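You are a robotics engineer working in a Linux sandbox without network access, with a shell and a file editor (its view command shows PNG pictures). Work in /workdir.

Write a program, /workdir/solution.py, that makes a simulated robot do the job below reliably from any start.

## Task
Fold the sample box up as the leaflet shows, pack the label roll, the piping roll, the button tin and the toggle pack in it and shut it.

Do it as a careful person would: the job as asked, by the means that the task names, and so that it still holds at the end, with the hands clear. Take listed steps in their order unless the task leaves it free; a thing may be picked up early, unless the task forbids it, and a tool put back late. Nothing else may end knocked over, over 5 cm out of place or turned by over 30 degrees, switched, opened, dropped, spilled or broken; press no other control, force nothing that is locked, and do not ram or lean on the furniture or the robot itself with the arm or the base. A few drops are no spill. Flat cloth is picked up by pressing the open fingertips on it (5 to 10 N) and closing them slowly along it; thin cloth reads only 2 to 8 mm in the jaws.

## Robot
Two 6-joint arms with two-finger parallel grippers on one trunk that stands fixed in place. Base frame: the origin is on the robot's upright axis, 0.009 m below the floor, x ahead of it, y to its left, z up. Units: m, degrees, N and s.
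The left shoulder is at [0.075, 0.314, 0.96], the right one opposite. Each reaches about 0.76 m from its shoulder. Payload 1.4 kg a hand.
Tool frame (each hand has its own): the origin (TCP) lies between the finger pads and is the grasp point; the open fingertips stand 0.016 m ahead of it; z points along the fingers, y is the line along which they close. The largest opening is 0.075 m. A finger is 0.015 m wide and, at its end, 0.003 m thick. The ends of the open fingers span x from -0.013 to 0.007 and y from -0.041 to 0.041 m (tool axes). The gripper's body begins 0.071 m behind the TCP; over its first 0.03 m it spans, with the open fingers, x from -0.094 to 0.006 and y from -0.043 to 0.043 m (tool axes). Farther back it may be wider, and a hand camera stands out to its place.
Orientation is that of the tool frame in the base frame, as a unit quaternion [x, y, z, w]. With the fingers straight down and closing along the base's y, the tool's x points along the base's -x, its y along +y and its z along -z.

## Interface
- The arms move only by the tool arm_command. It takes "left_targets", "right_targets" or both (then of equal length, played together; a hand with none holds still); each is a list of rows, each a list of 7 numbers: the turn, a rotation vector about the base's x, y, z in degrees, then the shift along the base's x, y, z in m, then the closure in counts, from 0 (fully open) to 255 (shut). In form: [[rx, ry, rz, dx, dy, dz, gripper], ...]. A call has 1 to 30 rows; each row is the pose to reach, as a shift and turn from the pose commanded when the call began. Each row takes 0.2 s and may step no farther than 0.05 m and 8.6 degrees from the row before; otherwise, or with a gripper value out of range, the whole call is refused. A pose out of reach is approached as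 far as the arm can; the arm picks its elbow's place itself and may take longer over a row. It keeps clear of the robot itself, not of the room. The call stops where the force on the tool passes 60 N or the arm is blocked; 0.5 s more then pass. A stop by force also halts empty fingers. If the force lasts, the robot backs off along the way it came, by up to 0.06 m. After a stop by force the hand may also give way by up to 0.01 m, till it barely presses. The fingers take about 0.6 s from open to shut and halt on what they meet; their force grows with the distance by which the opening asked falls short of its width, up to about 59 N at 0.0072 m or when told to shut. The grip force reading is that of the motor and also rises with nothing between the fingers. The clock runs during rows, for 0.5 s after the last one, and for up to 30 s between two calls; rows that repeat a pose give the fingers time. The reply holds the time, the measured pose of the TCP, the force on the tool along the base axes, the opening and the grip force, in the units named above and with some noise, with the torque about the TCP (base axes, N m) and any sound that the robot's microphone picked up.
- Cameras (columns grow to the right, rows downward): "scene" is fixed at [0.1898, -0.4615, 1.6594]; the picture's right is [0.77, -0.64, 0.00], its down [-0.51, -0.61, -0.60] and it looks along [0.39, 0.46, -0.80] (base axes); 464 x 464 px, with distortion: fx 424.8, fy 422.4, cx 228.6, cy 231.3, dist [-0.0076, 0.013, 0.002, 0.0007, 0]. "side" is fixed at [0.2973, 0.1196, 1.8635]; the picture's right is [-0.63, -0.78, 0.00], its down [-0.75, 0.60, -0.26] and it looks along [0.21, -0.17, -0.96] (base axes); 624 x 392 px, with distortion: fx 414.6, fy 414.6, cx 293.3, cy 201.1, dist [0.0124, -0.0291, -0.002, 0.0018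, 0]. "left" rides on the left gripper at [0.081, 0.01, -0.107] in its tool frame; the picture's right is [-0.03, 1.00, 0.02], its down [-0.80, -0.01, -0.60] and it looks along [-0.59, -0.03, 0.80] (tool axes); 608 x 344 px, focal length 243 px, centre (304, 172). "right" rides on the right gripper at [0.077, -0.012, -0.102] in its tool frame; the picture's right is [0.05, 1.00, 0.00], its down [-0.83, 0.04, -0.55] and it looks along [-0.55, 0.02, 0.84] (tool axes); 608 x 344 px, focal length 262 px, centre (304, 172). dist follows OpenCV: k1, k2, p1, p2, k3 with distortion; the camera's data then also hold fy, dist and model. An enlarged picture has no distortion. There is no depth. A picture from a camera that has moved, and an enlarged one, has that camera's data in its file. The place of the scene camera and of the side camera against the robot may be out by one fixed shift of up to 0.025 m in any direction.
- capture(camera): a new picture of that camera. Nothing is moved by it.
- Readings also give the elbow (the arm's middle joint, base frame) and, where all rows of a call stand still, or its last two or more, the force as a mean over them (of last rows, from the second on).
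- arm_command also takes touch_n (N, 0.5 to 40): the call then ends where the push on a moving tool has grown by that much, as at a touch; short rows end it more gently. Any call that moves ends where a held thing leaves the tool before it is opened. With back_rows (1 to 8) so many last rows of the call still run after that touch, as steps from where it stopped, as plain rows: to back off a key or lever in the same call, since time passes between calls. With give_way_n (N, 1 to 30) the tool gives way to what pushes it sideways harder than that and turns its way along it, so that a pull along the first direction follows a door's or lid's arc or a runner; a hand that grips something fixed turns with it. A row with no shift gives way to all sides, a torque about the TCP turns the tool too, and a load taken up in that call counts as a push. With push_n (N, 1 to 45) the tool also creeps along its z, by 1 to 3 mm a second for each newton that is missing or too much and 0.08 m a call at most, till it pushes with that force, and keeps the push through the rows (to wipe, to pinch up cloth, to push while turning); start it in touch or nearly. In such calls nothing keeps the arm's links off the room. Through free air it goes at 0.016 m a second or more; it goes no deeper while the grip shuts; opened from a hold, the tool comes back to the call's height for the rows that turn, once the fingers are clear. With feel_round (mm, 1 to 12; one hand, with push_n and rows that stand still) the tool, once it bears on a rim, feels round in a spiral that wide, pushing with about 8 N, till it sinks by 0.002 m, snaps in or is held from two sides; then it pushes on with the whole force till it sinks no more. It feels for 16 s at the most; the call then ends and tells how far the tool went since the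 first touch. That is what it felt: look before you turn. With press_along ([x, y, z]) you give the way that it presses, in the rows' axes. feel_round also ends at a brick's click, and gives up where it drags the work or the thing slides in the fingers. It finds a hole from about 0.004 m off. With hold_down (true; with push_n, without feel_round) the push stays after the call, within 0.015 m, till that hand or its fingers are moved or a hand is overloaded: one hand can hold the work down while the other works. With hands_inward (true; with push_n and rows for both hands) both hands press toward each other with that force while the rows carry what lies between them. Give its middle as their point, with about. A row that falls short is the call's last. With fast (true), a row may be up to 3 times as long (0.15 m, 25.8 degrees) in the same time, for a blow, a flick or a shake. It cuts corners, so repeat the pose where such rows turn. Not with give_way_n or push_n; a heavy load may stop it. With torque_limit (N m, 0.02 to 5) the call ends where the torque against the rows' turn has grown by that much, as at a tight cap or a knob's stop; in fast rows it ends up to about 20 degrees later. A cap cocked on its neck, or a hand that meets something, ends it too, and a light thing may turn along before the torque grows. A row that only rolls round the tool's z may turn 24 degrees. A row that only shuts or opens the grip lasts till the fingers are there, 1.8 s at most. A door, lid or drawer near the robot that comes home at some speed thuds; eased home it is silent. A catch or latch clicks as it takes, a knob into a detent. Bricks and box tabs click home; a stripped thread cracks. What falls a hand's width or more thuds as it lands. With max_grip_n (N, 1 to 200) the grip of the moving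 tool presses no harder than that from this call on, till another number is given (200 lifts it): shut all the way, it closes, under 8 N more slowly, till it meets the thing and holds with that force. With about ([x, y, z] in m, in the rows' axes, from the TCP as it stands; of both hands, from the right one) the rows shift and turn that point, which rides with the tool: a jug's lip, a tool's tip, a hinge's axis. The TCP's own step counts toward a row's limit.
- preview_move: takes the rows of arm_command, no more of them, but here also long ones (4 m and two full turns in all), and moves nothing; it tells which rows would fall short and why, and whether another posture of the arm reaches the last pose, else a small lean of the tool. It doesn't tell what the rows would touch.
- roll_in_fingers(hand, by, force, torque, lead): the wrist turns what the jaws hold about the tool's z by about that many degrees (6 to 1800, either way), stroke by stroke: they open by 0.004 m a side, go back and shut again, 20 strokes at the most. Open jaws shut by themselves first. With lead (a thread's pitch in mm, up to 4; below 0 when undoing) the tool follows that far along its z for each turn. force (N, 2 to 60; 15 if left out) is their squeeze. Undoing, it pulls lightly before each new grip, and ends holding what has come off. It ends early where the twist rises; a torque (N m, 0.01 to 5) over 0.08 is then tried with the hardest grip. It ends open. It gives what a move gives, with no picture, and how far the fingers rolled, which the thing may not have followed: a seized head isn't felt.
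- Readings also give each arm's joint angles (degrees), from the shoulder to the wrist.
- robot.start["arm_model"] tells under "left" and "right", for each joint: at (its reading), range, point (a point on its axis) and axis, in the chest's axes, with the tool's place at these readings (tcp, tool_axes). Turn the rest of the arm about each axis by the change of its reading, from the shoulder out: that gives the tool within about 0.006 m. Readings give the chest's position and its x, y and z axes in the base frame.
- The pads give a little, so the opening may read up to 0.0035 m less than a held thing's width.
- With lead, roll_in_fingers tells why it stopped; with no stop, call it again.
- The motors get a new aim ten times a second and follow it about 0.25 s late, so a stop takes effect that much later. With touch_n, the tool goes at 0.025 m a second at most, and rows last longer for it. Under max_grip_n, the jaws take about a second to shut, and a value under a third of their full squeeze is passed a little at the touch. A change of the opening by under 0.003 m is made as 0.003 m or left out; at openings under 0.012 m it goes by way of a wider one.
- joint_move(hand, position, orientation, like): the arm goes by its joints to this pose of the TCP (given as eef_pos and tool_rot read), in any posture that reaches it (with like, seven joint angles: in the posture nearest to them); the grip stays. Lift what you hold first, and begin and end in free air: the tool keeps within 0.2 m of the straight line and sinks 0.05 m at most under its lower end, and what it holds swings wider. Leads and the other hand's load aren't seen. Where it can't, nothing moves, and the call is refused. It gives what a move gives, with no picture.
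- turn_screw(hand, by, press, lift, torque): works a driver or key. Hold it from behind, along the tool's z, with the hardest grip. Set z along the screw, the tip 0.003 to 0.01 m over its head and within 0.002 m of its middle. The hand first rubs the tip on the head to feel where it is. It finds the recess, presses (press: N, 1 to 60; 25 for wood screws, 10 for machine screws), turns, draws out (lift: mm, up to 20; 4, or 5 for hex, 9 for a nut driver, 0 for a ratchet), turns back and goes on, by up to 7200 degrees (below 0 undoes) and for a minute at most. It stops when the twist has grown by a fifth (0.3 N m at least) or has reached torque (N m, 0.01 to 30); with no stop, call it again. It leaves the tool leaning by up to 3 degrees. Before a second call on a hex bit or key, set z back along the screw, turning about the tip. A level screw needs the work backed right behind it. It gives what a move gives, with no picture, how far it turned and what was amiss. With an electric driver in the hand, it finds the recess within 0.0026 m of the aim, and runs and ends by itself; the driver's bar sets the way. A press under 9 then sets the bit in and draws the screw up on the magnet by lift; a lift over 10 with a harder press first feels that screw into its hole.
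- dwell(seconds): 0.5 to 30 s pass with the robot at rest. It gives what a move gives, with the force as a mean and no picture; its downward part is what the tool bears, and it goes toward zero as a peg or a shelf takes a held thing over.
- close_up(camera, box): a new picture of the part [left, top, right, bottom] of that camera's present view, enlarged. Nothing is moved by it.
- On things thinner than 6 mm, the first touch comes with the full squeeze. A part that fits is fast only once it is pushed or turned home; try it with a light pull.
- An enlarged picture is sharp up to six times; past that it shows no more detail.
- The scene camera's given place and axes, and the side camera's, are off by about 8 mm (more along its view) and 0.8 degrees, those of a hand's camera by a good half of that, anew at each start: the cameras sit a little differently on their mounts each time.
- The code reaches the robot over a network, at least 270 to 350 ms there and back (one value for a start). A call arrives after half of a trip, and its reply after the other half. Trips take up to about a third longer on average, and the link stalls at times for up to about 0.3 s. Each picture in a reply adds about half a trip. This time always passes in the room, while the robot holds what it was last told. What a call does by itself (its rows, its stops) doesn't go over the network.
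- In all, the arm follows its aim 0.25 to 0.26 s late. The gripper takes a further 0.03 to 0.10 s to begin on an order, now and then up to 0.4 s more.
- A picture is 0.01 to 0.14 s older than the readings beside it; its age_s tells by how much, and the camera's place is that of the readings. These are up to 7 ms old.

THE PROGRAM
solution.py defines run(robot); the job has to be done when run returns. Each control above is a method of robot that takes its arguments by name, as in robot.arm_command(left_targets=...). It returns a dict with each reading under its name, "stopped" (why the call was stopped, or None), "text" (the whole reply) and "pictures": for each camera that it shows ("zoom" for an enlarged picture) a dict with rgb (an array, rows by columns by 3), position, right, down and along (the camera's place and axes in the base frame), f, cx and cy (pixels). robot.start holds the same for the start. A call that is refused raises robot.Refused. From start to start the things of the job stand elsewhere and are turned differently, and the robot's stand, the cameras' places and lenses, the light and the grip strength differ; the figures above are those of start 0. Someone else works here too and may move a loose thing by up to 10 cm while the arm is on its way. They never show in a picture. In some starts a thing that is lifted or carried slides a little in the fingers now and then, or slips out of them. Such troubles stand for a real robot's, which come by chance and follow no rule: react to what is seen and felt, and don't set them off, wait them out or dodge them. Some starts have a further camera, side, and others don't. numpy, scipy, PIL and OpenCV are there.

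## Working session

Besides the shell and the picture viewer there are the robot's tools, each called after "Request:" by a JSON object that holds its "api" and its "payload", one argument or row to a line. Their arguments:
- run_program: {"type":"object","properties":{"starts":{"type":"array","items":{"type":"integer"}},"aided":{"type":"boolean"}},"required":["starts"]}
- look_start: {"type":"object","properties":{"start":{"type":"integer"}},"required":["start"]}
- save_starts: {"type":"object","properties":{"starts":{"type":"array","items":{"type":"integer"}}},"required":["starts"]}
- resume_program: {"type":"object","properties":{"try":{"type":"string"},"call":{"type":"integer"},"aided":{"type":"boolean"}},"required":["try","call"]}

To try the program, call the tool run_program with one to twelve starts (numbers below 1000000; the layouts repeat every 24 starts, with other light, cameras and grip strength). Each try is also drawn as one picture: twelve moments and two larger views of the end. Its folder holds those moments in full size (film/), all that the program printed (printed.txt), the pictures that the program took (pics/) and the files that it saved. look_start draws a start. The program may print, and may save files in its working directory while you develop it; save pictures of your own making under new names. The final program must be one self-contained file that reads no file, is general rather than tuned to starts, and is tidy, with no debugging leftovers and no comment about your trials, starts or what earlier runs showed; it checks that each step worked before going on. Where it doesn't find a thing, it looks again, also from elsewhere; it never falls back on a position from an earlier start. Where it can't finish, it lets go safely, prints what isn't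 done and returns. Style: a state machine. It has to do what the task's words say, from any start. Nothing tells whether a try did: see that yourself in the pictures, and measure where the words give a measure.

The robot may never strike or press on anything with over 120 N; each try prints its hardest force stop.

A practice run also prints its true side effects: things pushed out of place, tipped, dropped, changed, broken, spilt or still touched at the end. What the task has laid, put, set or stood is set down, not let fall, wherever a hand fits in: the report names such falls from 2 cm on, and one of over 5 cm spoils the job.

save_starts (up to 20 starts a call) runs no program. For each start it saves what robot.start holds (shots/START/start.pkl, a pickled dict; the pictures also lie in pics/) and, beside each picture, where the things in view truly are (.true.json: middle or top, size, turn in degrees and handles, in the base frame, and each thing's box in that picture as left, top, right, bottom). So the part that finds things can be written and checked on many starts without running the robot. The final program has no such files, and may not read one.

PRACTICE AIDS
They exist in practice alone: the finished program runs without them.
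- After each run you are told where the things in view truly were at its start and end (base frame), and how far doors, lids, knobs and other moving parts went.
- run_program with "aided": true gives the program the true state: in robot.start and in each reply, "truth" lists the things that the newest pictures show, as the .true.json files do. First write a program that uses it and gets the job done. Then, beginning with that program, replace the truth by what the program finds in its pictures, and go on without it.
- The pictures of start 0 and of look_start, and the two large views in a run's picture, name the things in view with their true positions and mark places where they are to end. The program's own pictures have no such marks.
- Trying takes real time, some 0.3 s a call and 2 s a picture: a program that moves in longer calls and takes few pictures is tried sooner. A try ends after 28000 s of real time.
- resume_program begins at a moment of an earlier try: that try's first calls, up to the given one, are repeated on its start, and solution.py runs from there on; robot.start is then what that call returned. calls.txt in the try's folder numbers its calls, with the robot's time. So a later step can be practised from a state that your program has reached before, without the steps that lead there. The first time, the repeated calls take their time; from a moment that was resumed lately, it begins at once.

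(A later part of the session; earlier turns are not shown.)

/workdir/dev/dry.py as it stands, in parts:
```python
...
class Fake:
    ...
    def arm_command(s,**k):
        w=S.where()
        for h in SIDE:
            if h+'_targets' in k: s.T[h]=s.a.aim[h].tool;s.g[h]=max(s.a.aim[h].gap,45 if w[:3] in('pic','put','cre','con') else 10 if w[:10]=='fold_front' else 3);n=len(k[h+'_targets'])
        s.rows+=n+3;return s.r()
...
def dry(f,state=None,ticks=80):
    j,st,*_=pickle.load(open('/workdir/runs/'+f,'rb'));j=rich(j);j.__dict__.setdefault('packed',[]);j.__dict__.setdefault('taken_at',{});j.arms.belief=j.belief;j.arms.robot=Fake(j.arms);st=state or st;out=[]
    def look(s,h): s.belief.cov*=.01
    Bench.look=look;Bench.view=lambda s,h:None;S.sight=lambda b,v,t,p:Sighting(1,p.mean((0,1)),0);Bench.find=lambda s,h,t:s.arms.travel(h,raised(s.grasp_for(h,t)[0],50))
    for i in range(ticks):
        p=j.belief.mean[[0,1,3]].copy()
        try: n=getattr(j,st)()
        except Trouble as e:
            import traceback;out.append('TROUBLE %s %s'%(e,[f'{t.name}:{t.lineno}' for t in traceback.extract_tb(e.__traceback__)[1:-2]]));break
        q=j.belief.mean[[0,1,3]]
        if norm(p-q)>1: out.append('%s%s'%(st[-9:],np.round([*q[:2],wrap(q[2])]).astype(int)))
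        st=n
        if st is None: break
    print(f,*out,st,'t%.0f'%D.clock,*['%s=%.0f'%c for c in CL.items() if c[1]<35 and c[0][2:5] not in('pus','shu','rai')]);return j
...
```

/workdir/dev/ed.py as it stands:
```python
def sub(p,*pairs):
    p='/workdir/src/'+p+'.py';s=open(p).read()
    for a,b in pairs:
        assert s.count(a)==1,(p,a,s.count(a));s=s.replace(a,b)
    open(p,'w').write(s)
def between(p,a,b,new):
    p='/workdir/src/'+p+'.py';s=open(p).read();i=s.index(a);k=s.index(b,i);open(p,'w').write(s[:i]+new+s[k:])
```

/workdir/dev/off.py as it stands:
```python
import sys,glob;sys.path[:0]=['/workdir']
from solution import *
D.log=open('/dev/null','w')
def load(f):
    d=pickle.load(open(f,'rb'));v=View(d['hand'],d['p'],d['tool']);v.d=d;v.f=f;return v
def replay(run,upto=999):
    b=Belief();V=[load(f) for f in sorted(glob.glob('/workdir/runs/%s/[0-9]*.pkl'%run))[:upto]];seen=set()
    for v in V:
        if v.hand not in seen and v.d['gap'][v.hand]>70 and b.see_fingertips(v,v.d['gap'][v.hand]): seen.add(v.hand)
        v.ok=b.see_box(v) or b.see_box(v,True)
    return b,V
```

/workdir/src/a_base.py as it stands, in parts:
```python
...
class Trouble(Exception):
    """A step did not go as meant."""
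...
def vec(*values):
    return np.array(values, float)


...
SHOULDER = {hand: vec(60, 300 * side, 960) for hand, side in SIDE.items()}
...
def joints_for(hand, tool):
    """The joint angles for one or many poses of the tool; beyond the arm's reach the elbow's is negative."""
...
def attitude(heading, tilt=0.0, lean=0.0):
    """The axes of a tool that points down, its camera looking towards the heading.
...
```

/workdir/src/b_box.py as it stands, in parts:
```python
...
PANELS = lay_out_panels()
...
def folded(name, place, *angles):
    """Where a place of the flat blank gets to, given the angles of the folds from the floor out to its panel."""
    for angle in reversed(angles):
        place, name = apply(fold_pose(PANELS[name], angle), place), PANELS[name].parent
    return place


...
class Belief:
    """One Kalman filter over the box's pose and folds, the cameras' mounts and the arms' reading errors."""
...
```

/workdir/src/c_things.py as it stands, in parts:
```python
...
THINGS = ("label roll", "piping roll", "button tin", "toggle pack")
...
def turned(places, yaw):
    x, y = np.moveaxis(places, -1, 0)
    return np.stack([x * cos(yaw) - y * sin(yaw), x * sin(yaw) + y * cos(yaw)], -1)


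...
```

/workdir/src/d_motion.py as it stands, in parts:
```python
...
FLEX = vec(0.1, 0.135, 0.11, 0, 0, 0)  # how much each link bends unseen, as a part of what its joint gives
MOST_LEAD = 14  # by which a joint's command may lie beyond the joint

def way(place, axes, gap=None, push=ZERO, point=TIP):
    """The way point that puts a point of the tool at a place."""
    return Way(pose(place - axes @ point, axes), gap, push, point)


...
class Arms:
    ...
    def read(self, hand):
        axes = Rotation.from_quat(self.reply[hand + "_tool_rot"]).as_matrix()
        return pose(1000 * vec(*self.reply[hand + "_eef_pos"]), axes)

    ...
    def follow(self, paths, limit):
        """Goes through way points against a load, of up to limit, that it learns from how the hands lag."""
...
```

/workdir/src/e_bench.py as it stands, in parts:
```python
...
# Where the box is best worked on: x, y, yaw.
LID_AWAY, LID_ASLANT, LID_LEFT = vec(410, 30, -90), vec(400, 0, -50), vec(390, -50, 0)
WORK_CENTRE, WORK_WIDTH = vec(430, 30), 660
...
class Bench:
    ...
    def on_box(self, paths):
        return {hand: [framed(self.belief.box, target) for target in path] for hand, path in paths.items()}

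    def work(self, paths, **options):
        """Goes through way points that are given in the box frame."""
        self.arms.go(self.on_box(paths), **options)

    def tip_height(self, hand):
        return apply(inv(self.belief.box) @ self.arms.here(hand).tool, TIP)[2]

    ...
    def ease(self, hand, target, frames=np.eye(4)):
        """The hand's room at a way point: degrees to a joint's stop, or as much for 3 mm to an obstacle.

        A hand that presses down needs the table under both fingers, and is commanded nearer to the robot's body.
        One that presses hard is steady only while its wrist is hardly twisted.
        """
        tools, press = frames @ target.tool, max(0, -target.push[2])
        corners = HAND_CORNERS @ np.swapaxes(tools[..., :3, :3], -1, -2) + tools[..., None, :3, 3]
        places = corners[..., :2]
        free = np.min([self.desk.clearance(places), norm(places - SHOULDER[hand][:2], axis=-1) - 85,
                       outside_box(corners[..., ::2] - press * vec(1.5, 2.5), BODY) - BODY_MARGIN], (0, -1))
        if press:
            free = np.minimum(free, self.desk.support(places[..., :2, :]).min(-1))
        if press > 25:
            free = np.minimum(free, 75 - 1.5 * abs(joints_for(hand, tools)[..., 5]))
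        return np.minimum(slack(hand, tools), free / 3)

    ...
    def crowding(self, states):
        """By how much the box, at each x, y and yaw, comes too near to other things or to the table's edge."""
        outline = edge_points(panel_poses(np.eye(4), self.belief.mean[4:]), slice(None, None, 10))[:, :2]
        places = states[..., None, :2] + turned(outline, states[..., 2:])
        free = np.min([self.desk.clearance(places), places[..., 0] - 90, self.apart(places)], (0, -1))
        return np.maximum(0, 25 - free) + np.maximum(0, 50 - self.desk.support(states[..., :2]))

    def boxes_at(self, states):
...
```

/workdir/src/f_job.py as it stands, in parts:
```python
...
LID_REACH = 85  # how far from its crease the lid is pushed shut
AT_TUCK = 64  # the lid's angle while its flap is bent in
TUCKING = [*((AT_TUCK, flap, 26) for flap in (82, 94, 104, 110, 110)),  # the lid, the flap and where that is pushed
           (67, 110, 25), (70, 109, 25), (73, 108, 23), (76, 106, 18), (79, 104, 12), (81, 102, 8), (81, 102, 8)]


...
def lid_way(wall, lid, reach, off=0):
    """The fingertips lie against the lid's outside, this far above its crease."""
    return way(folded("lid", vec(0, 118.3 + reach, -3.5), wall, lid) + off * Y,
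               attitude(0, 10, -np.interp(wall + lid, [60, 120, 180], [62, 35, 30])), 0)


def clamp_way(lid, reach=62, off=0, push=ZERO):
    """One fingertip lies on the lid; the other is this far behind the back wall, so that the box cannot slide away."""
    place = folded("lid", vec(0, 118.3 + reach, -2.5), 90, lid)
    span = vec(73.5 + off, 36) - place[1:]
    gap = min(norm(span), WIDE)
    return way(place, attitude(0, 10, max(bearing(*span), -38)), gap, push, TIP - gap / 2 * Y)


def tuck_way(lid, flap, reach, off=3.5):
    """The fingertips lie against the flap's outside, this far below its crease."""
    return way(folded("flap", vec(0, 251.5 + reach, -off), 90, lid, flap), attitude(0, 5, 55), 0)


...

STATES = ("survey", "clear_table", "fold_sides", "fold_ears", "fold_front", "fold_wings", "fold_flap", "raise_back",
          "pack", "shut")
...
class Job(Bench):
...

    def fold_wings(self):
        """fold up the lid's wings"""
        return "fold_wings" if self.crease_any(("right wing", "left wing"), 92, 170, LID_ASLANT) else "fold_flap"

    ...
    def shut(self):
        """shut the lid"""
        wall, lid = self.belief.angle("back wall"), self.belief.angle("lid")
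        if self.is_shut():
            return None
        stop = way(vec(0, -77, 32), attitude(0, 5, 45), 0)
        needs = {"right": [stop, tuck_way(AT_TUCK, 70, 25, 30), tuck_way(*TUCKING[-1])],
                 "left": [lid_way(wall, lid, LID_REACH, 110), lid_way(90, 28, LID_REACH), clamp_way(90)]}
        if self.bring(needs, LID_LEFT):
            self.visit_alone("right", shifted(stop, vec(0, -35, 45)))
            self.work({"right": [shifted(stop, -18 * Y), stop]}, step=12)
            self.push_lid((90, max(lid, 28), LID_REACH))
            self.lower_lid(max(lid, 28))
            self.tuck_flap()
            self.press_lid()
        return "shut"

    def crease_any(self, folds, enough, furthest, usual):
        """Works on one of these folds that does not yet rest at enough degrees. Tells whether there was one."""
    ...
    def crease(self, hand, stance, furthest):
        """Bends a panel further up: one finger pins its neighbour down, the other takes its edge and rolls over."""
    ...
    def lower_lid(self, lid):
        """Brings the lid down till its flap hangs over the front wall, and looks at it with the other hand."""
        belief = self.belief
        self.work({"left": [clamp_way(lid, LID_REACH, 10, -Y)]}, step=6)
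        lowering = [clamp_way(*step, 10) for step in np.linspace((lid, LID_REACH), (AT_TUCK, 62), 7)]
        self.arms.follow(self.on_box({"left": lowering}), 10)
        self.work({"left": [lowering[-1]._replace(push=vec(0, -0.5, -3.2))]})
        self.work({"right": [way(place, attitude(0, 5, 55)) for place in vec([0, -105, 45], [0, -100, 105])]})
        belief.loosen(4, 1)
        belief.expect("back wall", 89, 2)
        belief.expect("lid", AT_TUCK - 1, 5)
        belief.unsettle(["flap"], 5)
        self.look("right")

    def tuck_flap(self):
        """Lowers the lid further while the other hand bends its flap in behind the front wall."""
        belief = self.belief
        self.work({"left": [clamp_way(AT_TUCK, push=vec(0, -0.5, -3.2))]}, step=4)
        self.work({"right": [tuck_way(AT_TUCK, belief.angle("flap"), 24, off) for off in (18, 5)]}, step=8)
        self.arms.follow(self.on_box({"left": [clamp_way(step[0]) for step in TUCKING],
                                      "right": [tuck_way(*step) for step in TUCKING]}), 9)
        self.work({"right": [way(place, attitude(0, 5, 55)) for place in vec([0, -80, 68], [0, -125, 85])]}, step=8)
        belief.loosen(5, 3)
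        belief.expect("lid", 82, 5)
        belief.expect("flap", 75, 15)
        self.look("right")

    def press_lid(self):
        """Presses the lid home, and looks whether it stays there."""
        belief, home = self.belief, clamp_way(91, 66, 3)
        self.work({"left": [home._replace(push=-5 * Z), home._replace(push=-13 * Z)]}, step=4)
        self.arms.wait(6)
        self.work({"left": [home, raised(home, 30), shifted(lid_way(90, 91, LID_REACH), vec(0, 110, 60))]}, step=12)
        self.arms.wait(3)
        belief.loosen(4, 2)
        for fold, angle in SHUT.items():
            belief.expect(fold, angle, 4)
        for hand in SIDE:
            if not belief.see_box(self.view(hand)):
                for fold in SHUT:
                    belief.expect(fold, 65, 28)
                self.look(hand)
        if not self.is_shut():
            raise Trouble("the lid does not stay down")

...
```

```bash
cd /workdir && python3 - <<'E'
import sys;sys.path[:0]=['dev']
from ed import *
sub('d_motion',('MOST_LEAD = 14 ','MOST_LEAD = 12.5 '))
sub('f_job',
('''AT_TUCK = 64  # the lid's angle while its flap is bent in
TUCKING = [*((AT_TUCK, flap, 26) for flap in (82, 94, 104, 110, 110)),  # the lid, the flap and where that is pushed
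           (67, 110, 25), (70, 109, 25), (73, 108, 23), (76, 106, 18), (79, 104, 12), (81, 102, 8), (81, 102, 8)]
''','''AT_TUCK = 66  # the lid's angle while its flap is bent in
TUCKING = [*((AT_TUCK, y, 63) for y in (-90, -80, -72, -65, -59, -55, -55)),  # that angle, and y and z of the push
           (69, -56, 60), (72, -57, 58), (75, -59, 57), (78, -61, 56), (81, -63, 56), (81, -63, 56)]
'''),
('''def tuck_way(lid, flap, reach, off=3.5):
    """The fingertips lie against the flap's outside, this far below its crease."""
    return way(folded("flap", vec(0, 251.5 + reach, -off), 90, lid, flap), attitude(0, 5, 55), 0)
''','''def tuck_way(y, z):
    """The shut fingers come at the box from its front."""
    return way(vec(0, y, z), attitude(0, 5, 30), 0)
'''),
('''        stop = way(vec(0, -77, 32), attitude(0, 5, 45), 0)
        needs = {"right": [stop, tuck_way(AT_TUCK, 70, 25, 30), tuck_way(*TUCKING[-1])],
                 "left": [lid_way(wall, lid, LID_REACH, 110), lid_way(90, 28, LID_REACH), clamp_way(90)]}
''','''        stop, tucked = tuck_way(-77, 32), tuck_way(-55, 58)
        needs = {"right": [stop, tuck_way(-100, 105), tucked], "both": [{"left": clamp_way(81), "right": tucked}],
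                 "left": [lid_way(wall, lid, LID_REACH, 110), lid_way(90, 28, LID_REACH), clamp_way(90)]}
'''),
('''vec(0, -0.5, -3.2))]})
        self.work({"right": [way(place, attitude(0, 5, 55)) for place in vec([0, -105, 45], [0, -100, 105])]})''','''vec(0, -0.5, -2.7))]})
        self.work({"right": [tuck_way(-105, 45), tuck_way(-100, 105)]})'''),
('''    def fold_wings(self):
        """fold up the lid's wings"""
        return "fold_wings" if self.crease_any(("right wing", "left wing"), 92, 170, LID_ASLANT)''','''    def fold_wings(self):
        """fold up the lid's wings"""
        return "fold_wings" if self.crease_any(("right wing", "left wing"), 92, 170, LID_NEAR)'''))
between('f_job','    def tuck_flap(self):','    def press_lid(','''    def tuck_flap(self):
        """Lowers the lid further while the other hand bends its flap in behind the front wall."""
        self.work({"left": [clamp_way(AT_TUCK - 2, push=vec(0, -1, -2.2))]}, step=4)
        self.work({"right": [tuck_way(-100, 63)]}, step=12)
        self.arms.follow(self.on_box({"left": [clamp_way(lid) for lid, _, _ in TUCKING],
                                      "right": [tuck_way(y, z) for _, y, z in TUCKING]}), 9)
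        self.work({"right": [tuck_way(-80, 65), tuck_way(-130, 90)]}, step=8)
        if self.tip_height("left") > 68:
            raise Trouble("the flap does not go in")

''')
sub('e_bench',('''LID_AWAY, LID_ASLANT, LID_LEFT = vec(410, 30, -90), vec(400, 0, -50), vec(390, -50, 0)''','''LID_AWAY, LID_ASLANT, LID_LEFT, LID_NEAR = vec([410, 30, -90], [400, 0, -50], [390, -50, 0], [480, 20, 50])'''),
('''        return np.maximum(0, 25 - free) + np.maximum(0, 50 - self.desk.support(states[..., :2]))
''','''        footing = PANELS["floor"].outline[:, :2] * (1 if len(self.packed) == len(THINGS) else 0.2)
        support = self.desk.support(states[..., None, :2] + turned(footing, states[..., 2:])).min(-1)
        return np.maximum(0, 25 - free) + np.maximum(0, 30 - support)
'''))
E
./build "ticks=200,fails=3,idle=5"; time (seq 0 11 | xargs -P2 -I{} python3 dev/dry.py 000_dry/s{} | sed 's/old_sides/S/g;s/fold_ears/E/g;s/old_front/F/g;s/old_wings/W/g;s/fold_flap/L/g;s/aise_back/B/g;s/  */ /g'); for s in 0 1 2 3 4 5 6 7 8 9 10 11; do echo $s $(grep -E "BRING True|STROKE" /tmp/dry$s.log | awk '/BRING/{print $(NF-2)"/"$NF} /STROKE/{print substr($3,1,1)":"substr($4,1,1)substr($5,1,1)$(NF-1)}' | uniq); done
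```

```text
0 r:rs16 l:ls8 8/0 9/0 l:rw0 l:lw8 l:f-8 10/0 14/0 23/0
1 r:rs24 l:ls8 8/0 9/0 l:rw0 l:lw0 r:f-24 14/0 26/0
2 r:rs8 r:ls8 8/0 9/0 l:rw0 l:lw0 r:f-24 14/0 22/0
3 r:ls16 r:rs8 8/0 9/0 l:rw0 l:lw0 r:f-24 14/0 26/0
4 l:ls16 l:rs24 8/0 9/0 l:rw0 l:lw0 r:f-24 14/0 26/0
5 l:ls16 l:rs24 8/0 9/0 l:rw0 l:lw0 r:f-24 14/0 24/0
6 r:ls16 r:rs16 8/0 l:rw0 l:lw8 l:f-8 11/0 14/0 26/0
7 r:rs8 r:ls8 8/0 4/0 14/0 l:rw0 l:lw0 l:f-8 11/0 14/0 26/0
8 l:ls8 l:rs8 8/0 9/0 l:rw0 l:lw8 l:f-8 11/0 14/0 26/0
9 r:rs16 l:ls8 8/0 9/0 l:rw0 l:lw0 r:f-24 14/0 26/0
10 1/0 r:rs16 1/0 r:rs16 1/0 r:rs16 1/0 r:rs16 l:ls8 8/0 9/0 l:rw0 l:lw0 r:f-24 14/0 26/0
11 r:ls24 r:rs16 8/0 l:rw0 l:lw0 r:f-24 14/0 26/0Traceback (most recent call last):
  File "/workdir/dev/dry.py", line 45, in <module>
    D.log=open('/tmp/dry%s.log'%(sys.argv[1][9:] if 'dry' in sys.argv[1] else ''),'w');dry(sys.argv[1],*sys.argv[2:3])
                                                                                       ~~~^^^^^^^^^^^^^^^^^^^^^^^^^^^^
  File "/workdir/dev/dry.py", line 36, in dry
    try: n=getattr(j,st)()
           ~~~~~~~~~~~~~^^
  File "/workdir/solution.py", line 1554, in shut
    self.press_lid()
    ~~~~~~~~~~~~~~^^
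  File "/workdir/solution.py", line 1762, in press_lid
    if not belief.see_box(self.view(hand)):
           ~~~~~~~~~~~~~~^^^^^^^^^^^^^^^^^
  File "/workdir/solution.py", line 1861, in see
    D.q=0;t=time.process_time();tip=lambda:apply(inv(self.box)@self.true_pose(view.hand,view.tool),TIP);a=tip();ok=_see(self,view,search);b=true_box()
                                                                                                          ~~~^^
  File "/workdir/solution.py", line 1861, in <lambda>
    D.q=0;t=time.process_time();tip=lambda:apply(inv(self.box)@self.true_pose(view.hand,view.tool),TIP);a=tip();ok=_see(self,view,search);b=true_box()
                                                                              ^^^^^^^^^
AttributeError: 'NoneType' object has no attribute 'hand'
Traceback (most recent call last):
  File "/workdir/dev/dry.py", line 45, in <module>
    D.log=open('/tmp/dry%s.log'%(sys.argv[1][9:] if 'dry' in sys.argv[1] else ''),'w');dry(sys.argv[1],*sys.argv[2:3])
                                                                                       ~~~^^^^^^^^^^^^^^^^^^^^^^^^^^^^
  File "/workdir/dev/dry.py", line 36, in dry
    try: n=getattr(j,st)()
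           ~~~~~~~~~~~~~^^
  File "/workdir/solution.py", line 1554, in shut
    self.press_lid()
    ~~~~~~~~~~~~~~^^
  File "/workdir/solution.py", line 1762, in press_lid
    if not belief.see_box(self.view(hand)):
           ~~~~~~~~~~~~~~^^^^^^^^^^^^^^^^^
  File "/workdir/solution.py", line 1861, in see
    D.q=0;t=time.process_time();tip=lambda:apply(inv(self.box)@self.true_pose(view.hand,view.tool),TIP);a=tip();ok=_see(self,view,search);b=true_box()
                                                                                                          ~~~^^
  File "/workdir/solution.py", line 1861, in <lambda>
    D.q=0;t=time.process_time();tip=lambda:apply(inv(self.box)@self.true_pose(view.hand,view.tool),TIP);a=tip();ok=_see(self,view,search);b=true_box()
                                                                              ^^^^^^^^^
AttributeError: 'NoneType' object has no attribute 'hand'
Traceback (most recent call last):
  File "/workdir/dev/dry.py", line 45, in <module>
    D.log=open('/tmp/dry%s.log'%(sys.argv[1][9:] if 'dry' in sys.argv[1] else ''),'w');dry(sys.argv[1],*sys.argv[2:3])
                                                                                       ~~~^^^^^^^^^^^^^^^^^^^^^^^^^^^^
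  File "/workdir/dev/dry.py", line 36, in dry
    try: n=getattr(j,st)()
           ~~~~~~~~~~~~~^^
  File "/workdir/solution.py", line 1554, in shut
    self.press_lid()
    ~~~~~~~~~~~~~~^^
  File "/workdir/solution.py", line 1762, in press_lid
    if not belief.see_box(self.view(hand)):
           ~~~~~~~~~~~~~~^^^^^^^^^^^^^^^^^
  File "/workdir/solution.py", line 1861, in see
    D.q=0;t=time.process_time();tip=lambda:apply(inv(self.box)@self.true_pose(view.hand,view.tool),TIP);a=tip();ok=_see(self,view,search);b=true_box()
                                                                                                          ~~~^^
  File "/workdir/solution.py", line 1861, in <lambda>
    D.q=0;t=time.process_time();tip=lambda:apply(inv(self.box)@self.true_pose(view.hand,view.tool),TIP);a=tip();ok=_see(self,view,search);b=true_box()
                                                                              ^^^^^^^^^
AttributeError: 'NoneType' object has no attribute 'hand'
Traceback (most recent call last):
  File "/workdir/dev/dry.py", line 45, in <module>
    D.log=open('/tmp/dry%s.log'%(sys.argv[1][9:] if 'dry' in sys.argv[1] else ''),'w');dry(sys.argv[1],*sys.argv[2:3])
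                                                                                       ~~~^^^^^^^^^^^^^^^^^^^^^^^^^^^^
  File "/workdir/dev/dry.py", line 36, in dry
    try: n=getattr(j,st)()
           ~~~~~~~~~~~~~^^
  File "/workdir/solution.py", line 1554, in shut
    self.press_lid()
    ~~~~~~~~~~~~~~^^
  File "/workdir/solution.py", line 1762, in press_lid
    if not belief.see_box(self.view(hand)):
           ~~~~~~~~~~~~~~^^^^^^^^^^^^^^^^^
  File "/workdir/solution.py", line 1861, in see
    D.q=0;t=time.process_time();tip=lambda:apply(inv(self.box)@self.true_pose(view.hand,view.tool),TIP);a=tip();ok=_see(self,view,search);b=true_box()
                                                                                                          ~~~^^
  File "/workdir/solution.py", line 1861, in <lambda>
    D.q=0;t=time.process_time();tip=lambda:apply(inv(self.box)@self.true_pose(view.hand,view.tool),TIP);a=tip();ok=_see(self,view,search);b=true_box()
                                                                              ^^^^^^^^^
AttributeError: 'NoneType' object has no attribute 'hand'
Traceback (most recent call last):
  File "/workdir/dev/dry.py", line 45, in <module>
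    D.log=open('/tmp/dry%s.log'%(sys.argv[1][9:] if 'dry' in sys.argv[1] else ''),'w');dry(sys.argv[1],*sys.argv[2:3])
                                                                                       ~~~^^^^^^^^^^^^^^^^^^^^^^^^^^^^
  File "/workdir/dev/dry.py", line 36, in dry
    try: n=getattr(j,st)()
           ~~~~~~~~~~~~~^^
  File "/workdir/solution.py", line 1554, in shut
    self.press_lid()
    ~~~~~~~~~~~~~~^^
  File "/workdir/solution.py", line 1762, in press_lid
    if not belief.see_box(self.view(hand)):
           ~~~~~~~~~~~~~~^^^^^^^^^^^^^^^^^
  File "/workdir/solution.py", line 1861, in see
    D.q=0;t=time.process_time();tip=lambda:apply(inv(self.box)@self.true_pose(view.hand,view.tool),TIP);a=tip();ok=_see(self,view,search);b=true_box()
                                                                                                          ~~~^^
  File "/workdir/solution.py", line 1861, in <lambda>
    D.q=0;t=time.process_time();tip=lambda:apply(inv(self.box)@self.true_pose(view.hand,view.tool),TIP);a=tip();ok=_see(self,view,search);b=true_box()
                                                                              ^^^^^^^^^
AttributeError: 'NoneType' object has no attribute 'hand'
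Traceback (most recent call last):
  File "/workdir/dev/dry.py", line 45, in <module>
    D.log=open('/tmp/dry%s.log'%(sys.argv[1][9:] if 'dry' in sys.argv[1] else ''),'w');dry(sys.argv[1],*sys.argv[2:3])
                                                                                       ~~~^^^^^^^^^^^^^^^^^^^^^^^^^^^^
  File "/workdir/dev/dry.py", line 36, in dry
    try: n=getattr(j,st)()
           ~~~~~~~~~~~~~^^
  File "/workdir/solution.py", line 1554, in shut
    self.press_lid()
    ~~~~~~~~~~~~~~^^
  File "/workdir/solution.py", line 1762, in press_lid
    if not belief.see_box(self.view(hand)):
           ~~~~~~~~~~~~~~^^^^^^^^^^^^^^^^^
  File "/workdir/solution.py", line 1861, in see
    D.q=0;t=time.process_time();tip=lambda:apply(inv(self.box)@self.true_pose(view.hand,view.tool),TIP);a=tip();ok=_see(self,view,search);b=true_box()
                                                                                                          ~~~^^
  File "/workdir/solution.py", line 1861, in <lambda>
    D.q=0;t=time.process_time();tip=lambda:apply(inv(self.box)@self.true_pose(view.hand,view.tool),TIP);a=tip();ok=_see(self,view,search);b=true_box()
                                                                              ^^^^^^^^^
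AttributeError: 'NoneType' object has no attribute 'hand'
Traceback (most recent call last):
  File "/workdir/dev/dry.py", line 45, in <module>
    D.log=open('/tmp/dry%s.log'%(sys.argv[1][9:] if 'dry' in sys.argv[1] else ''),'w');dry(sys.argv[1],*sys.argv[2:3])
                                                                                       ~~~^^^^^^^^^^^^^^^^^^^^^^^^^^^^
  File "/workdir/dev/dry.py", line 36, in dry
    try: n=getattr(j,st)()
           ~~~~~~~~~~~~~^^
  File "/workdir/solution.py", line 1554, in shut
    self.press_lid()
    ~~~~~~~~~~~~~~^^
  File "/workdir/solution.py", line 1762, in press_lid
    if not belief.see_box(self.view(hand)):
           ~~~~~~~~~~~~~~^^^^^^^^^^^^^^^^^
  File "/workdir/solution.py", line 1861, in see
    D.q=0;t=time.process_time();tip=lambda:apply(inv(self.box)@self.true_pose(view.hand,view.tool),TIP);a=tip();ok=_see(self,view,search);b=true_box()
                                                                                                          ~~~^^
  File "/workdir/solution.py", line 1861, in <lambda>
    D.q=0;t=time.process_time();tip=lambda:apply(inv(self.box)@self.true_pose(view.hand,view.tool),TIP);a=tip();ok=_see(self,view,search);b=true_box()
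                                                                              ^^^^^^^^^
AttributeError: 'NoneType' object has no attribute 'hand'
Traceback (most recent call last):
  File "/workdir/dev/dry.py", line 45, in <module>
    D.log=open('/tmp/dry%s.log'%(sys.argv[1][9:] if 'dry' in sys.argv[1] else ''),'w');dry(sys.argv[1],*sys.argv[2:3])
                                                                                       ~~~^^^^^^^^^^^^^^^^^^^^^^^^^^^^
  File "/workdir/dev/dry.py", line 36, in dry
    try: n=getattr(j,st)()
           ~~~~~~~~~~~~~^^
  File "/workdir/solution.py", line 1554, in shut
    self.press_lid()
    ~~~~~~~~~~~~~~^^
  File "/workdir/solution.py", line 1762, in press_lid
    if not belief.see_box(self.view(hand)):
           ~~~~~~~~~~~~~~^^^^^^^^^^^^^^^^^
  File "/workdir/solution.py", line 1861, in see
    D.q=0;t=time.process_time();tip=lambda:apply(inv(self.box)@self.true_pose(view.hand,view.tool),TIP);a=tip();ok=_see(self,view,search);b=true_box()
                                                                                                          ~~~^^
  File "/workdir/solution.py", line 1861, in <lambda>
    D.q=0;t=time.process_time();tip=lambda:apply(inv(self.box)@self.true_pose(view.hand,view.tool),TIP);a=tip();ok=_see(self,view,search);b=true_box()
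                                                                              ^^^^^^^^^
AttributeError: 'NoneType' object has no attribute 'hand'
Traceback (most recent call last):
  File "/workdir/dev/dry.py", line 45, in <module>
    D.log=open('/tmp/dry%s.log'%(sys.argv[1][9:] if 'dry' in sys.argv[1] else ''),'w');dry(sys.argv[1],*sys.argv[2:3])
                                                                                       ~~~^^^^^^^^^^^^^^^^^^^^^^^^^^^^
  File "/workdir/dev/dry.py", line 36, in dry
    try: n=getattr(j,st)()
           ~~~~~~~~~~~~~^^
  File "/workdir/solution.py", line 1554, in shut
    self.press_lid()
    ~~~~~~~~~~~~~~^^
  File "/workdir/solution.py", line 1762, in press_lid
    if not belief.see_box(self.view(hand)):
           ~~~~~~~~~~~~~~^^^^^^^^^^^^^^^^^
  File "/workdir/solution.py", line 1861, in see
    D.q=0;t=time.process_time();tip=lambda:apply(inv(self.box)@self.true_pose(view.hand,view.tool),TIP);a=tip();ok=_see(self,view,search);b=true_box()
                                                                                                          ~~~^^
  File "/workdir/solution.py", line 1861, in <lambda>
    D.q=0;t=time.process_time();tip=lambda:apply(inv(self.box)@self.true_pose(view.hand,view.tool),TIP);a=tip();ok=_see(self,view,search);b=true_box()
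                                                                              ^^^^^^^^^
AttributeError: 'NoneType' object has no attribute 'hand'
Traceback (most recent call last):
  File "/workdir/dev/dry.py", line 45, in <module>
    D.log=open('/tmp/dry%s.log'%(sys.argv[1][9:] if 'dry' in sys.argv[1] else ''),'w');dry(sys.argv[1],*sys.argv[2:3])
                                                                                       ~~~^^^^^^^^^^^^^^^^^^^^^^^^^^^^
  File "/workdir/dev/dry.py", line 36, in dry
    try: n=getattr(j,st)()
           ~~~~~~~~~~~~~^^
  File "/workdir/solution.py", line 1554, in shut
    self.press_lid()
    ~~~~~~~~~~~~~~^^
  File "/workdir/solution.py", line 1762, in press_lid
    if not belief.see_box(self.view(hand)):
           ~~~~~~~~~~~~~~^^^^^^^^^^^^^^^^^
  File "/workdir/solution.py", line 1861, in see
    D.q=0;t=time.process_time();tip=lambda:apply(inv(self.box)@self.true_pose(view.hand,view.tool),TIP);a=tip();ok=_see(self,view,search);b=true_box()
                                                                                                          ~~~^^
  File "/workdir/solution.py", line 1861, in <lambda>
    D.q=0;t=time.process_time();tip=lambda:apply(inv(self.box)@self.true_pose(view.hand,view.tool),TIP);a=tip();ok=_see(self,view,search);b=true_box()
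                                                                              ^^^^^^^^^
AttributeError: 'NoneType' object has no attribute 'hand'
Traceback (most recent call last):
  File "/workdir/dev/dry.py", line 45, in <module>
    D.log=open('/tmp/dry%s.log'%(sys.argv[1][9:] if 'dry' in sys.argv[1] else ''),'w');dry(sys.argv[1],*sys.argv[2:3])
                                                                                       ~~~^^^^^^^^^^^^^^^^^^^^^^^^^^^^
  File "/workdir/dev/dry.py", line 36, in dry
    try: n=getattr(j,st)()
           ~~~~~~~~~~~~~^^
  File "/workdir/solution.py", line 1554, in shut
    self.press_lid()
    ~~~~~~~~~~~~~~^^
  File "/workdir/solution.py", line 1762, in press_lid
    if not belief.see_box(self.view(hand)):
           ~~~~~~~~~~~~~~^^^^^^^^^^^^^^^^^
  File "/workdir/solution.py", line 1861, in see
    D.q=0;t=time.process_time();tip=lambda:apply(inv(self.box)@self.true_pose(view.hand,view.tool),TIP);a=tip();ok=_see(self,view,search);b=true_box()
                                                                                                          ~~~^^
  File "/workdir/solution.py", line 1861, in <lambda>
    D.q=0;t=time.process_time();tip=lambda:apply(inv(self.box)@self.true_pose(view.hand,view.tool),TIP);a=tip();ok=_see(self,view,search);b=true_box()
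                                                                              ^^^^^^^^^
AttributeError: 'NoneType' object has no attribute 'hand'
Traceback (most recent call last):
  File "/workdir/dev/dry.py", line 45, in <module>
    D.log=open('/tmp/dry%s.log'%(sys.argv[1][9:] if 'dry' in sys.argv[1] else ''),'w');dry(sys.argv[1],*sys.argv[2:3])
                                                                                       ~~~^^^^^^^^^^^^^^^^^^^^^^^^^^^^
  File "/workdir/dev/dry.py", line 36, in dry
    try: n=getattr(j,st)()
           ~~~~~~~~~~~~~^^
  File "/workdir/solution.py", line 1554, in shut
    self.press_lid()
    ~~~~~~~~~~~~~~^^
  File "/workdir/solution.py", line 1762, in press_lid
    if not belief.see_box(self.view(hand)):
           ~~~~~~~~~~~~~~^^^^^^^^^^^^^^^^^
  File "/workdir/solution.py", line 1861, in see
    D.q=0;t=time.process_time();tip=lambda:apply(inv(self.box)@self.true_pose(view.hand,view.tool),TIP);a=tip();ok=_see(self,view,search);b=true_box()
                                                                                                          ~~~^^
  File "/workdir/solution.py", line 1861, in <lambda>
    D.q=0;t=time.process_time();tip=lambda:apply(inv(self.box)@self.true_pose(view.hand,view.tool),TIP);a=tip();ok=_see(self,view,search);b=true_box()
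                                                                              ^^^^^^^^^
AttributeError: 'NoneType' object has no attribute 'hand'

real	1m23.536s
user	2m36.347s
sys	0m4.491s
```

```bash
cd /workdir && python3 - <<'E'
import sys;sys.path[:0]=['dev']
from ed import *
sub('e_bench',('''            free = np.minimum(free, 75 - 1.5 * abs(joints_for(hand, tools)[..., 5]))
''','''            free = np.min([free, 75 - 1.5 * abs(joints_for(hand, tools)[..., 5]),
                           485 - norm(tools[..., :2, 3] - SHOULDER[hand][:2], axis=-1)], 0)
'''),('is steady only while its wrist is hardly twisted.','is steady only near its shoulder, and while its wrist is hardly twisted.'))
s=open('dev/dry.py').read().replace("Bench.look=look;","Bench.look=look;Belief.see_box=lambda *a,**k:True;")
open('dev/dry.py','w').write(s)
open('dryall','w').write(r'''#!/bin/bash
cd /workdir; seq 0 11 | xargs -P2 -I{} sh -c 'python3 dev/dry.py 000_dry/s{} 2>&1 | tail -1' | sed 's/000_dry.//;s/old_sides/S/g;s/fold_ears/E/g;s/old_front/F/g;s/old_wings/W/g;s/fold_flap/L/g;s/aise_back/B/g;s/  */ /g;s/\[ /[/g' | cut -c1-330
[ -n "$1" ] && for s in 0 1 2 3 4 5 6 7 8 9 10 11; do echo $s $(grep -E "BRING True|STROKE" /tmp/dry$s.log | awk '/BRING/{print $(NF-2)"/"$NF} /STROKE/{print substr($3,1,1)":"substr($4,1,1)substr($5,1,1)$(NF-1)}' | uniq); done
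''')
E
chmod +x dryall; ./build "ticks=200,fails=3,idle=5"; ./dryall v
```

```text
s0 S[388 14 -62] S[426 46 -110] E[417 35 -98] E[424 15 -77] W[487 19 49] W[590 35 54] L[394 -39 -12] pack[398 3 -50] shut[452 -36 8] None t1177 r:carry:30=-9 l:convey:3=14 l:put:4=17 l:put:10=17 l:pack_thing:11=29 l:pack_thing:14=22 r:put:4=9 r:put:10=11 l:lower_lid:3=1 l:lower_lid:5=1 l:lower_lid:6=3 r:tuck_flap:3=11 r:tuck_fla
s1 S[375 6 130] S[390 45 178] S[406 -5 -67] E[424 10 -77] E[414 42 -97] W[456 9 -16] W[487 19 49] W[551 -2 51] L[397 -37 -12] pack[398 1 -50] shut[390 -50 0] None t1176 l:convey:3=4 l:put:4=17 l:put:10=14 l:pack_thing:11=29 l:pack_thing:14=14 r:put:4=10 r:put:10=10 l:lower_lid:3=-8 l:lower_lid:5=-9 l:lower_lid:6=-1 r:tuck_flap:3
s2 E[424 9 -77] E[417 39 -98] W[460 9 -14] W[487 19 49] W[551 -2 51] L[397 -37 -12] pack[399 2 -50] shut[390 -50 0] None t1158 r:carry:30=1 l:put:4=14 l:put:10=14 r:put:4=7 r:put:10=8 l:lower_lid:3=1 l:lower_lid:5=1 l:lower_lid:6=3 r:tuck_flap:3=11 r:tuck_flap:4=1 r:tuck_flap:6=3
s3 S[422 50 -110] E[416 37 -98] E[424 19 -76] W[487 19 49] W[551 -2 51] L[397 -37 -12] pack[400 1 -50] shut[390 -50 0] None t1170 l:put:4=17 l:put:10=8 l:pack_thing:11=32 r:put:4=29 r:put:10=31 l:lower_lid:3=-14 l:lower_lid:5=-15 l:lower_lid:6=-6 r:tuck_flap:3=11 r:tuck_flap:4=1 r:tuck_flap:6=3
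s4 S[407 -9 -68] E[424 18 -76] E[415 41 -97] W[461 17 -14] W[487 19 49] W[551 -2 51] L[397 -37 -12] pack[400 1 -50] shut[390 -50 0] None t1131 l:convey:3=4 l:put:4=17 l:put:10=12 l:pack_thing:11=29 l:pack_thing:14=14 r:put:4=5 r:put:10=6 l:lower_lid:3=-8 l:lower_lid:5=-9 l:lower_lid:6=-0 r:tuck_flap:3=11 r:tuck_flap:4=1 r:tuck_f
s5 S[403 -2 -67] E[424 14 -77] E[415 37 -98] W[460 8 -10] W[487 19 49] W[551 -2 51] L[397 -37 -12] pack[399 1 -50] shut[390 -50 0] None t1157 r:take:3=34 r:carry:30=-2 l:put:4=17 l:put:10=17 r:put:4=2 r:put:10=3 l:lower_lid:3=1 l:lower_lid:5=1 l:lower_lid:6=3 r:tuck_flap:3=11 r:tuck_flap:4=1 r:tuck_flap:6=3
s6 S[409 -8 -68] E[424 13 -77] E[414 43 -97] W[460 14 -15] W[487 19 49] W[562 11 51] L[397 -37 -12] pack[398 1 -50] shut[395 -50 0] None t1156 r:carry:30=1 l:put:4=17 l:put:10=12 r:put:4=29 r:put:10=31 l:lower_lid:3=-1 l:lower_lid:5=-4 l:lower_lid:6=1 r:tuck_flap:3=11 r:tuck_flap:4=1 r:tuck_flap:6=3
s7 S[403 -94 104] E[373 82 -54] E[399 77 -69] E[354 106 -83] F[447 98 -74] W[455 38 -10] W[489 18 49] W[564 132 65] L[397 -37 -12] pack[399 0 -50] shut[390 -50 0] None t1173 r:carry:30=-2 l:convey:3=4 l:put:4=17 l:put:10=17 l:pack_thing:11=29 l:pack_thing:14=14 r:put:4=9 r:put:10=10 l:lower_lid:3=-11 l:lower_lid:5=-11 l:lower_li
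s8 S[410 30 -122] E[419 31 -99] E[424 14 -77] W[487 19 49] W[562 11 51] L[397 -37 -12] pack[399 1 -50] shut[394 -51 0] None t1148 l:convey:3=4 l:put:4=17 l:put:10=17 l:pack_thing:11=29 l:pack_thing:14=14 r:put:4=7 r:put:10=8 l:lower_lid:3=-13 l:lower_lid:5=-13 l:lower_lid:6=3 r:tuck_flap:3=11 r:tuck_flap:4=1 r:tuck_flap:6=3
s9 S[382 8 -54] S[420 69 -108] E[414 41 -97] E[424 14 -77] W[487 19 49] W[553 11 52] L[397 -37 -12] pack[398 3 -50] shut[390 -50 0] None t1168 r:carry:30=-8 l:put:4=17 l:put:10=6 l:pack_thing:11=34 r:put:4=12 r:put:10=12 l:lower_lid:3=-14 l:lower_lid:5=-16 l:lower_lid:6=-8 r:tuck_flap:3=11 r:tuck_flap:4=1 r:tuck_flap:6=3
s10 S[420 79 -107] E[408 53 -96] E[424 12 -77] W[487 19 49] W[553 5 52] L[397 -37 -12] pack[400 0 -50] shut[390 -50 0] None t1148 r:carry:30=1 l:put:4=17 l:put:10=17 r:put:4=6 r:put:10=6 l:lower_lid:3=-7 l:lower_lid:5=-7 l:lower_lid:6=3 r:tuck_flap:3=11 r:tuck_flap:4=1 r:tuck_flap:6=3
s11 S[402 12 145] S[425 49 -110] E[414 41 -97] E[424 14 -77] W[487 19 49] W[551 -2 51] L[397 -37 -12] pack[398 1 -50] shut[390 -50 0] None t1187 l:put:4=17 l:put:10=10 r:put:4=29 r:put:10=31 l:lower_lid:3=-16 l:lower_lid:5=-16 l:lower_lid:6=-3 r:tuck_flap:3=11 r:tuck_flap:4=1 r:tuck_flap:6=3
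0 r:rs16 l:ls8 8/0 9/0 l:rw0 l:lw8 l:f-8 10/0 14/0 23/0
1 r:ls8 r:rs16 8/0 l:rw0 l:lw0 l:f-8 10/0 14/0 26/0
2 r:rs8 r:ls8 8/0 9/0 l:rw0 l:lw0 l:f-8 11/0 14/0 22/0
3 r:rs8 l:ls8 8/0 9/0 l:rw0 l:lw0 l:f-8 11/0 14/0 26/0
4 l:ls16 r:rs16 8/0 9/0 l:rw0 l:lw0 l:f-8 12/0 14/0 26/0
5 l:ls16 r:rs16 8/0 l:rw0 l:lw0 l:f-8 11/0 14/0 24/0
6 r:ls8 r:rs16 8/0 l:rw0 l:lw8 l:f-8 11/0 14/0 26/0
7 r:rs8 r:ls8 8/0 4/0 14/0 l:rw0 l:lw0 l:f-8 11/0 14/0 26/0
8 l:ls8 l:rs8 8/0 9/0 l:rw0 l:lw8 l:f-8 11/0 14/0 26/0
9 r:rs8 l:ls8 8/0 9/0 l:rw0 l:lw0 l:f-8 10/0 14/0 26/0
10 1/0 r:rs16 1/0 r:rs16 1/0 r:rs16 1/0 r:rs16 l:ls8 8/0 9/0 l:rw0 l:lw0 l:f-8 12/0 14/0 26/0
11 r:rs8 l:ls8 8/0 9/0 l:rw0 l:lw0 l:f-8 11/0 14/0 26/0
```

```bash
cd /workdir; ./build "ticks=200,fails=3,idle=5" && grep -c "" solution.py && grep -n "LID_NEAR" solution.py
```

```text
1922
939:LID_AWAY, LID_ASLANT, LID_LEFT, LID_NEAR = vec([410, 30, -90], [400, 0, -50], [390, -50, 0], [480, 20, 50])
1489:        return "fold_wings" if self.crease_any(("right wing", "left wing"), 92, 170, LID_NEAR) else "fold_flap"
```

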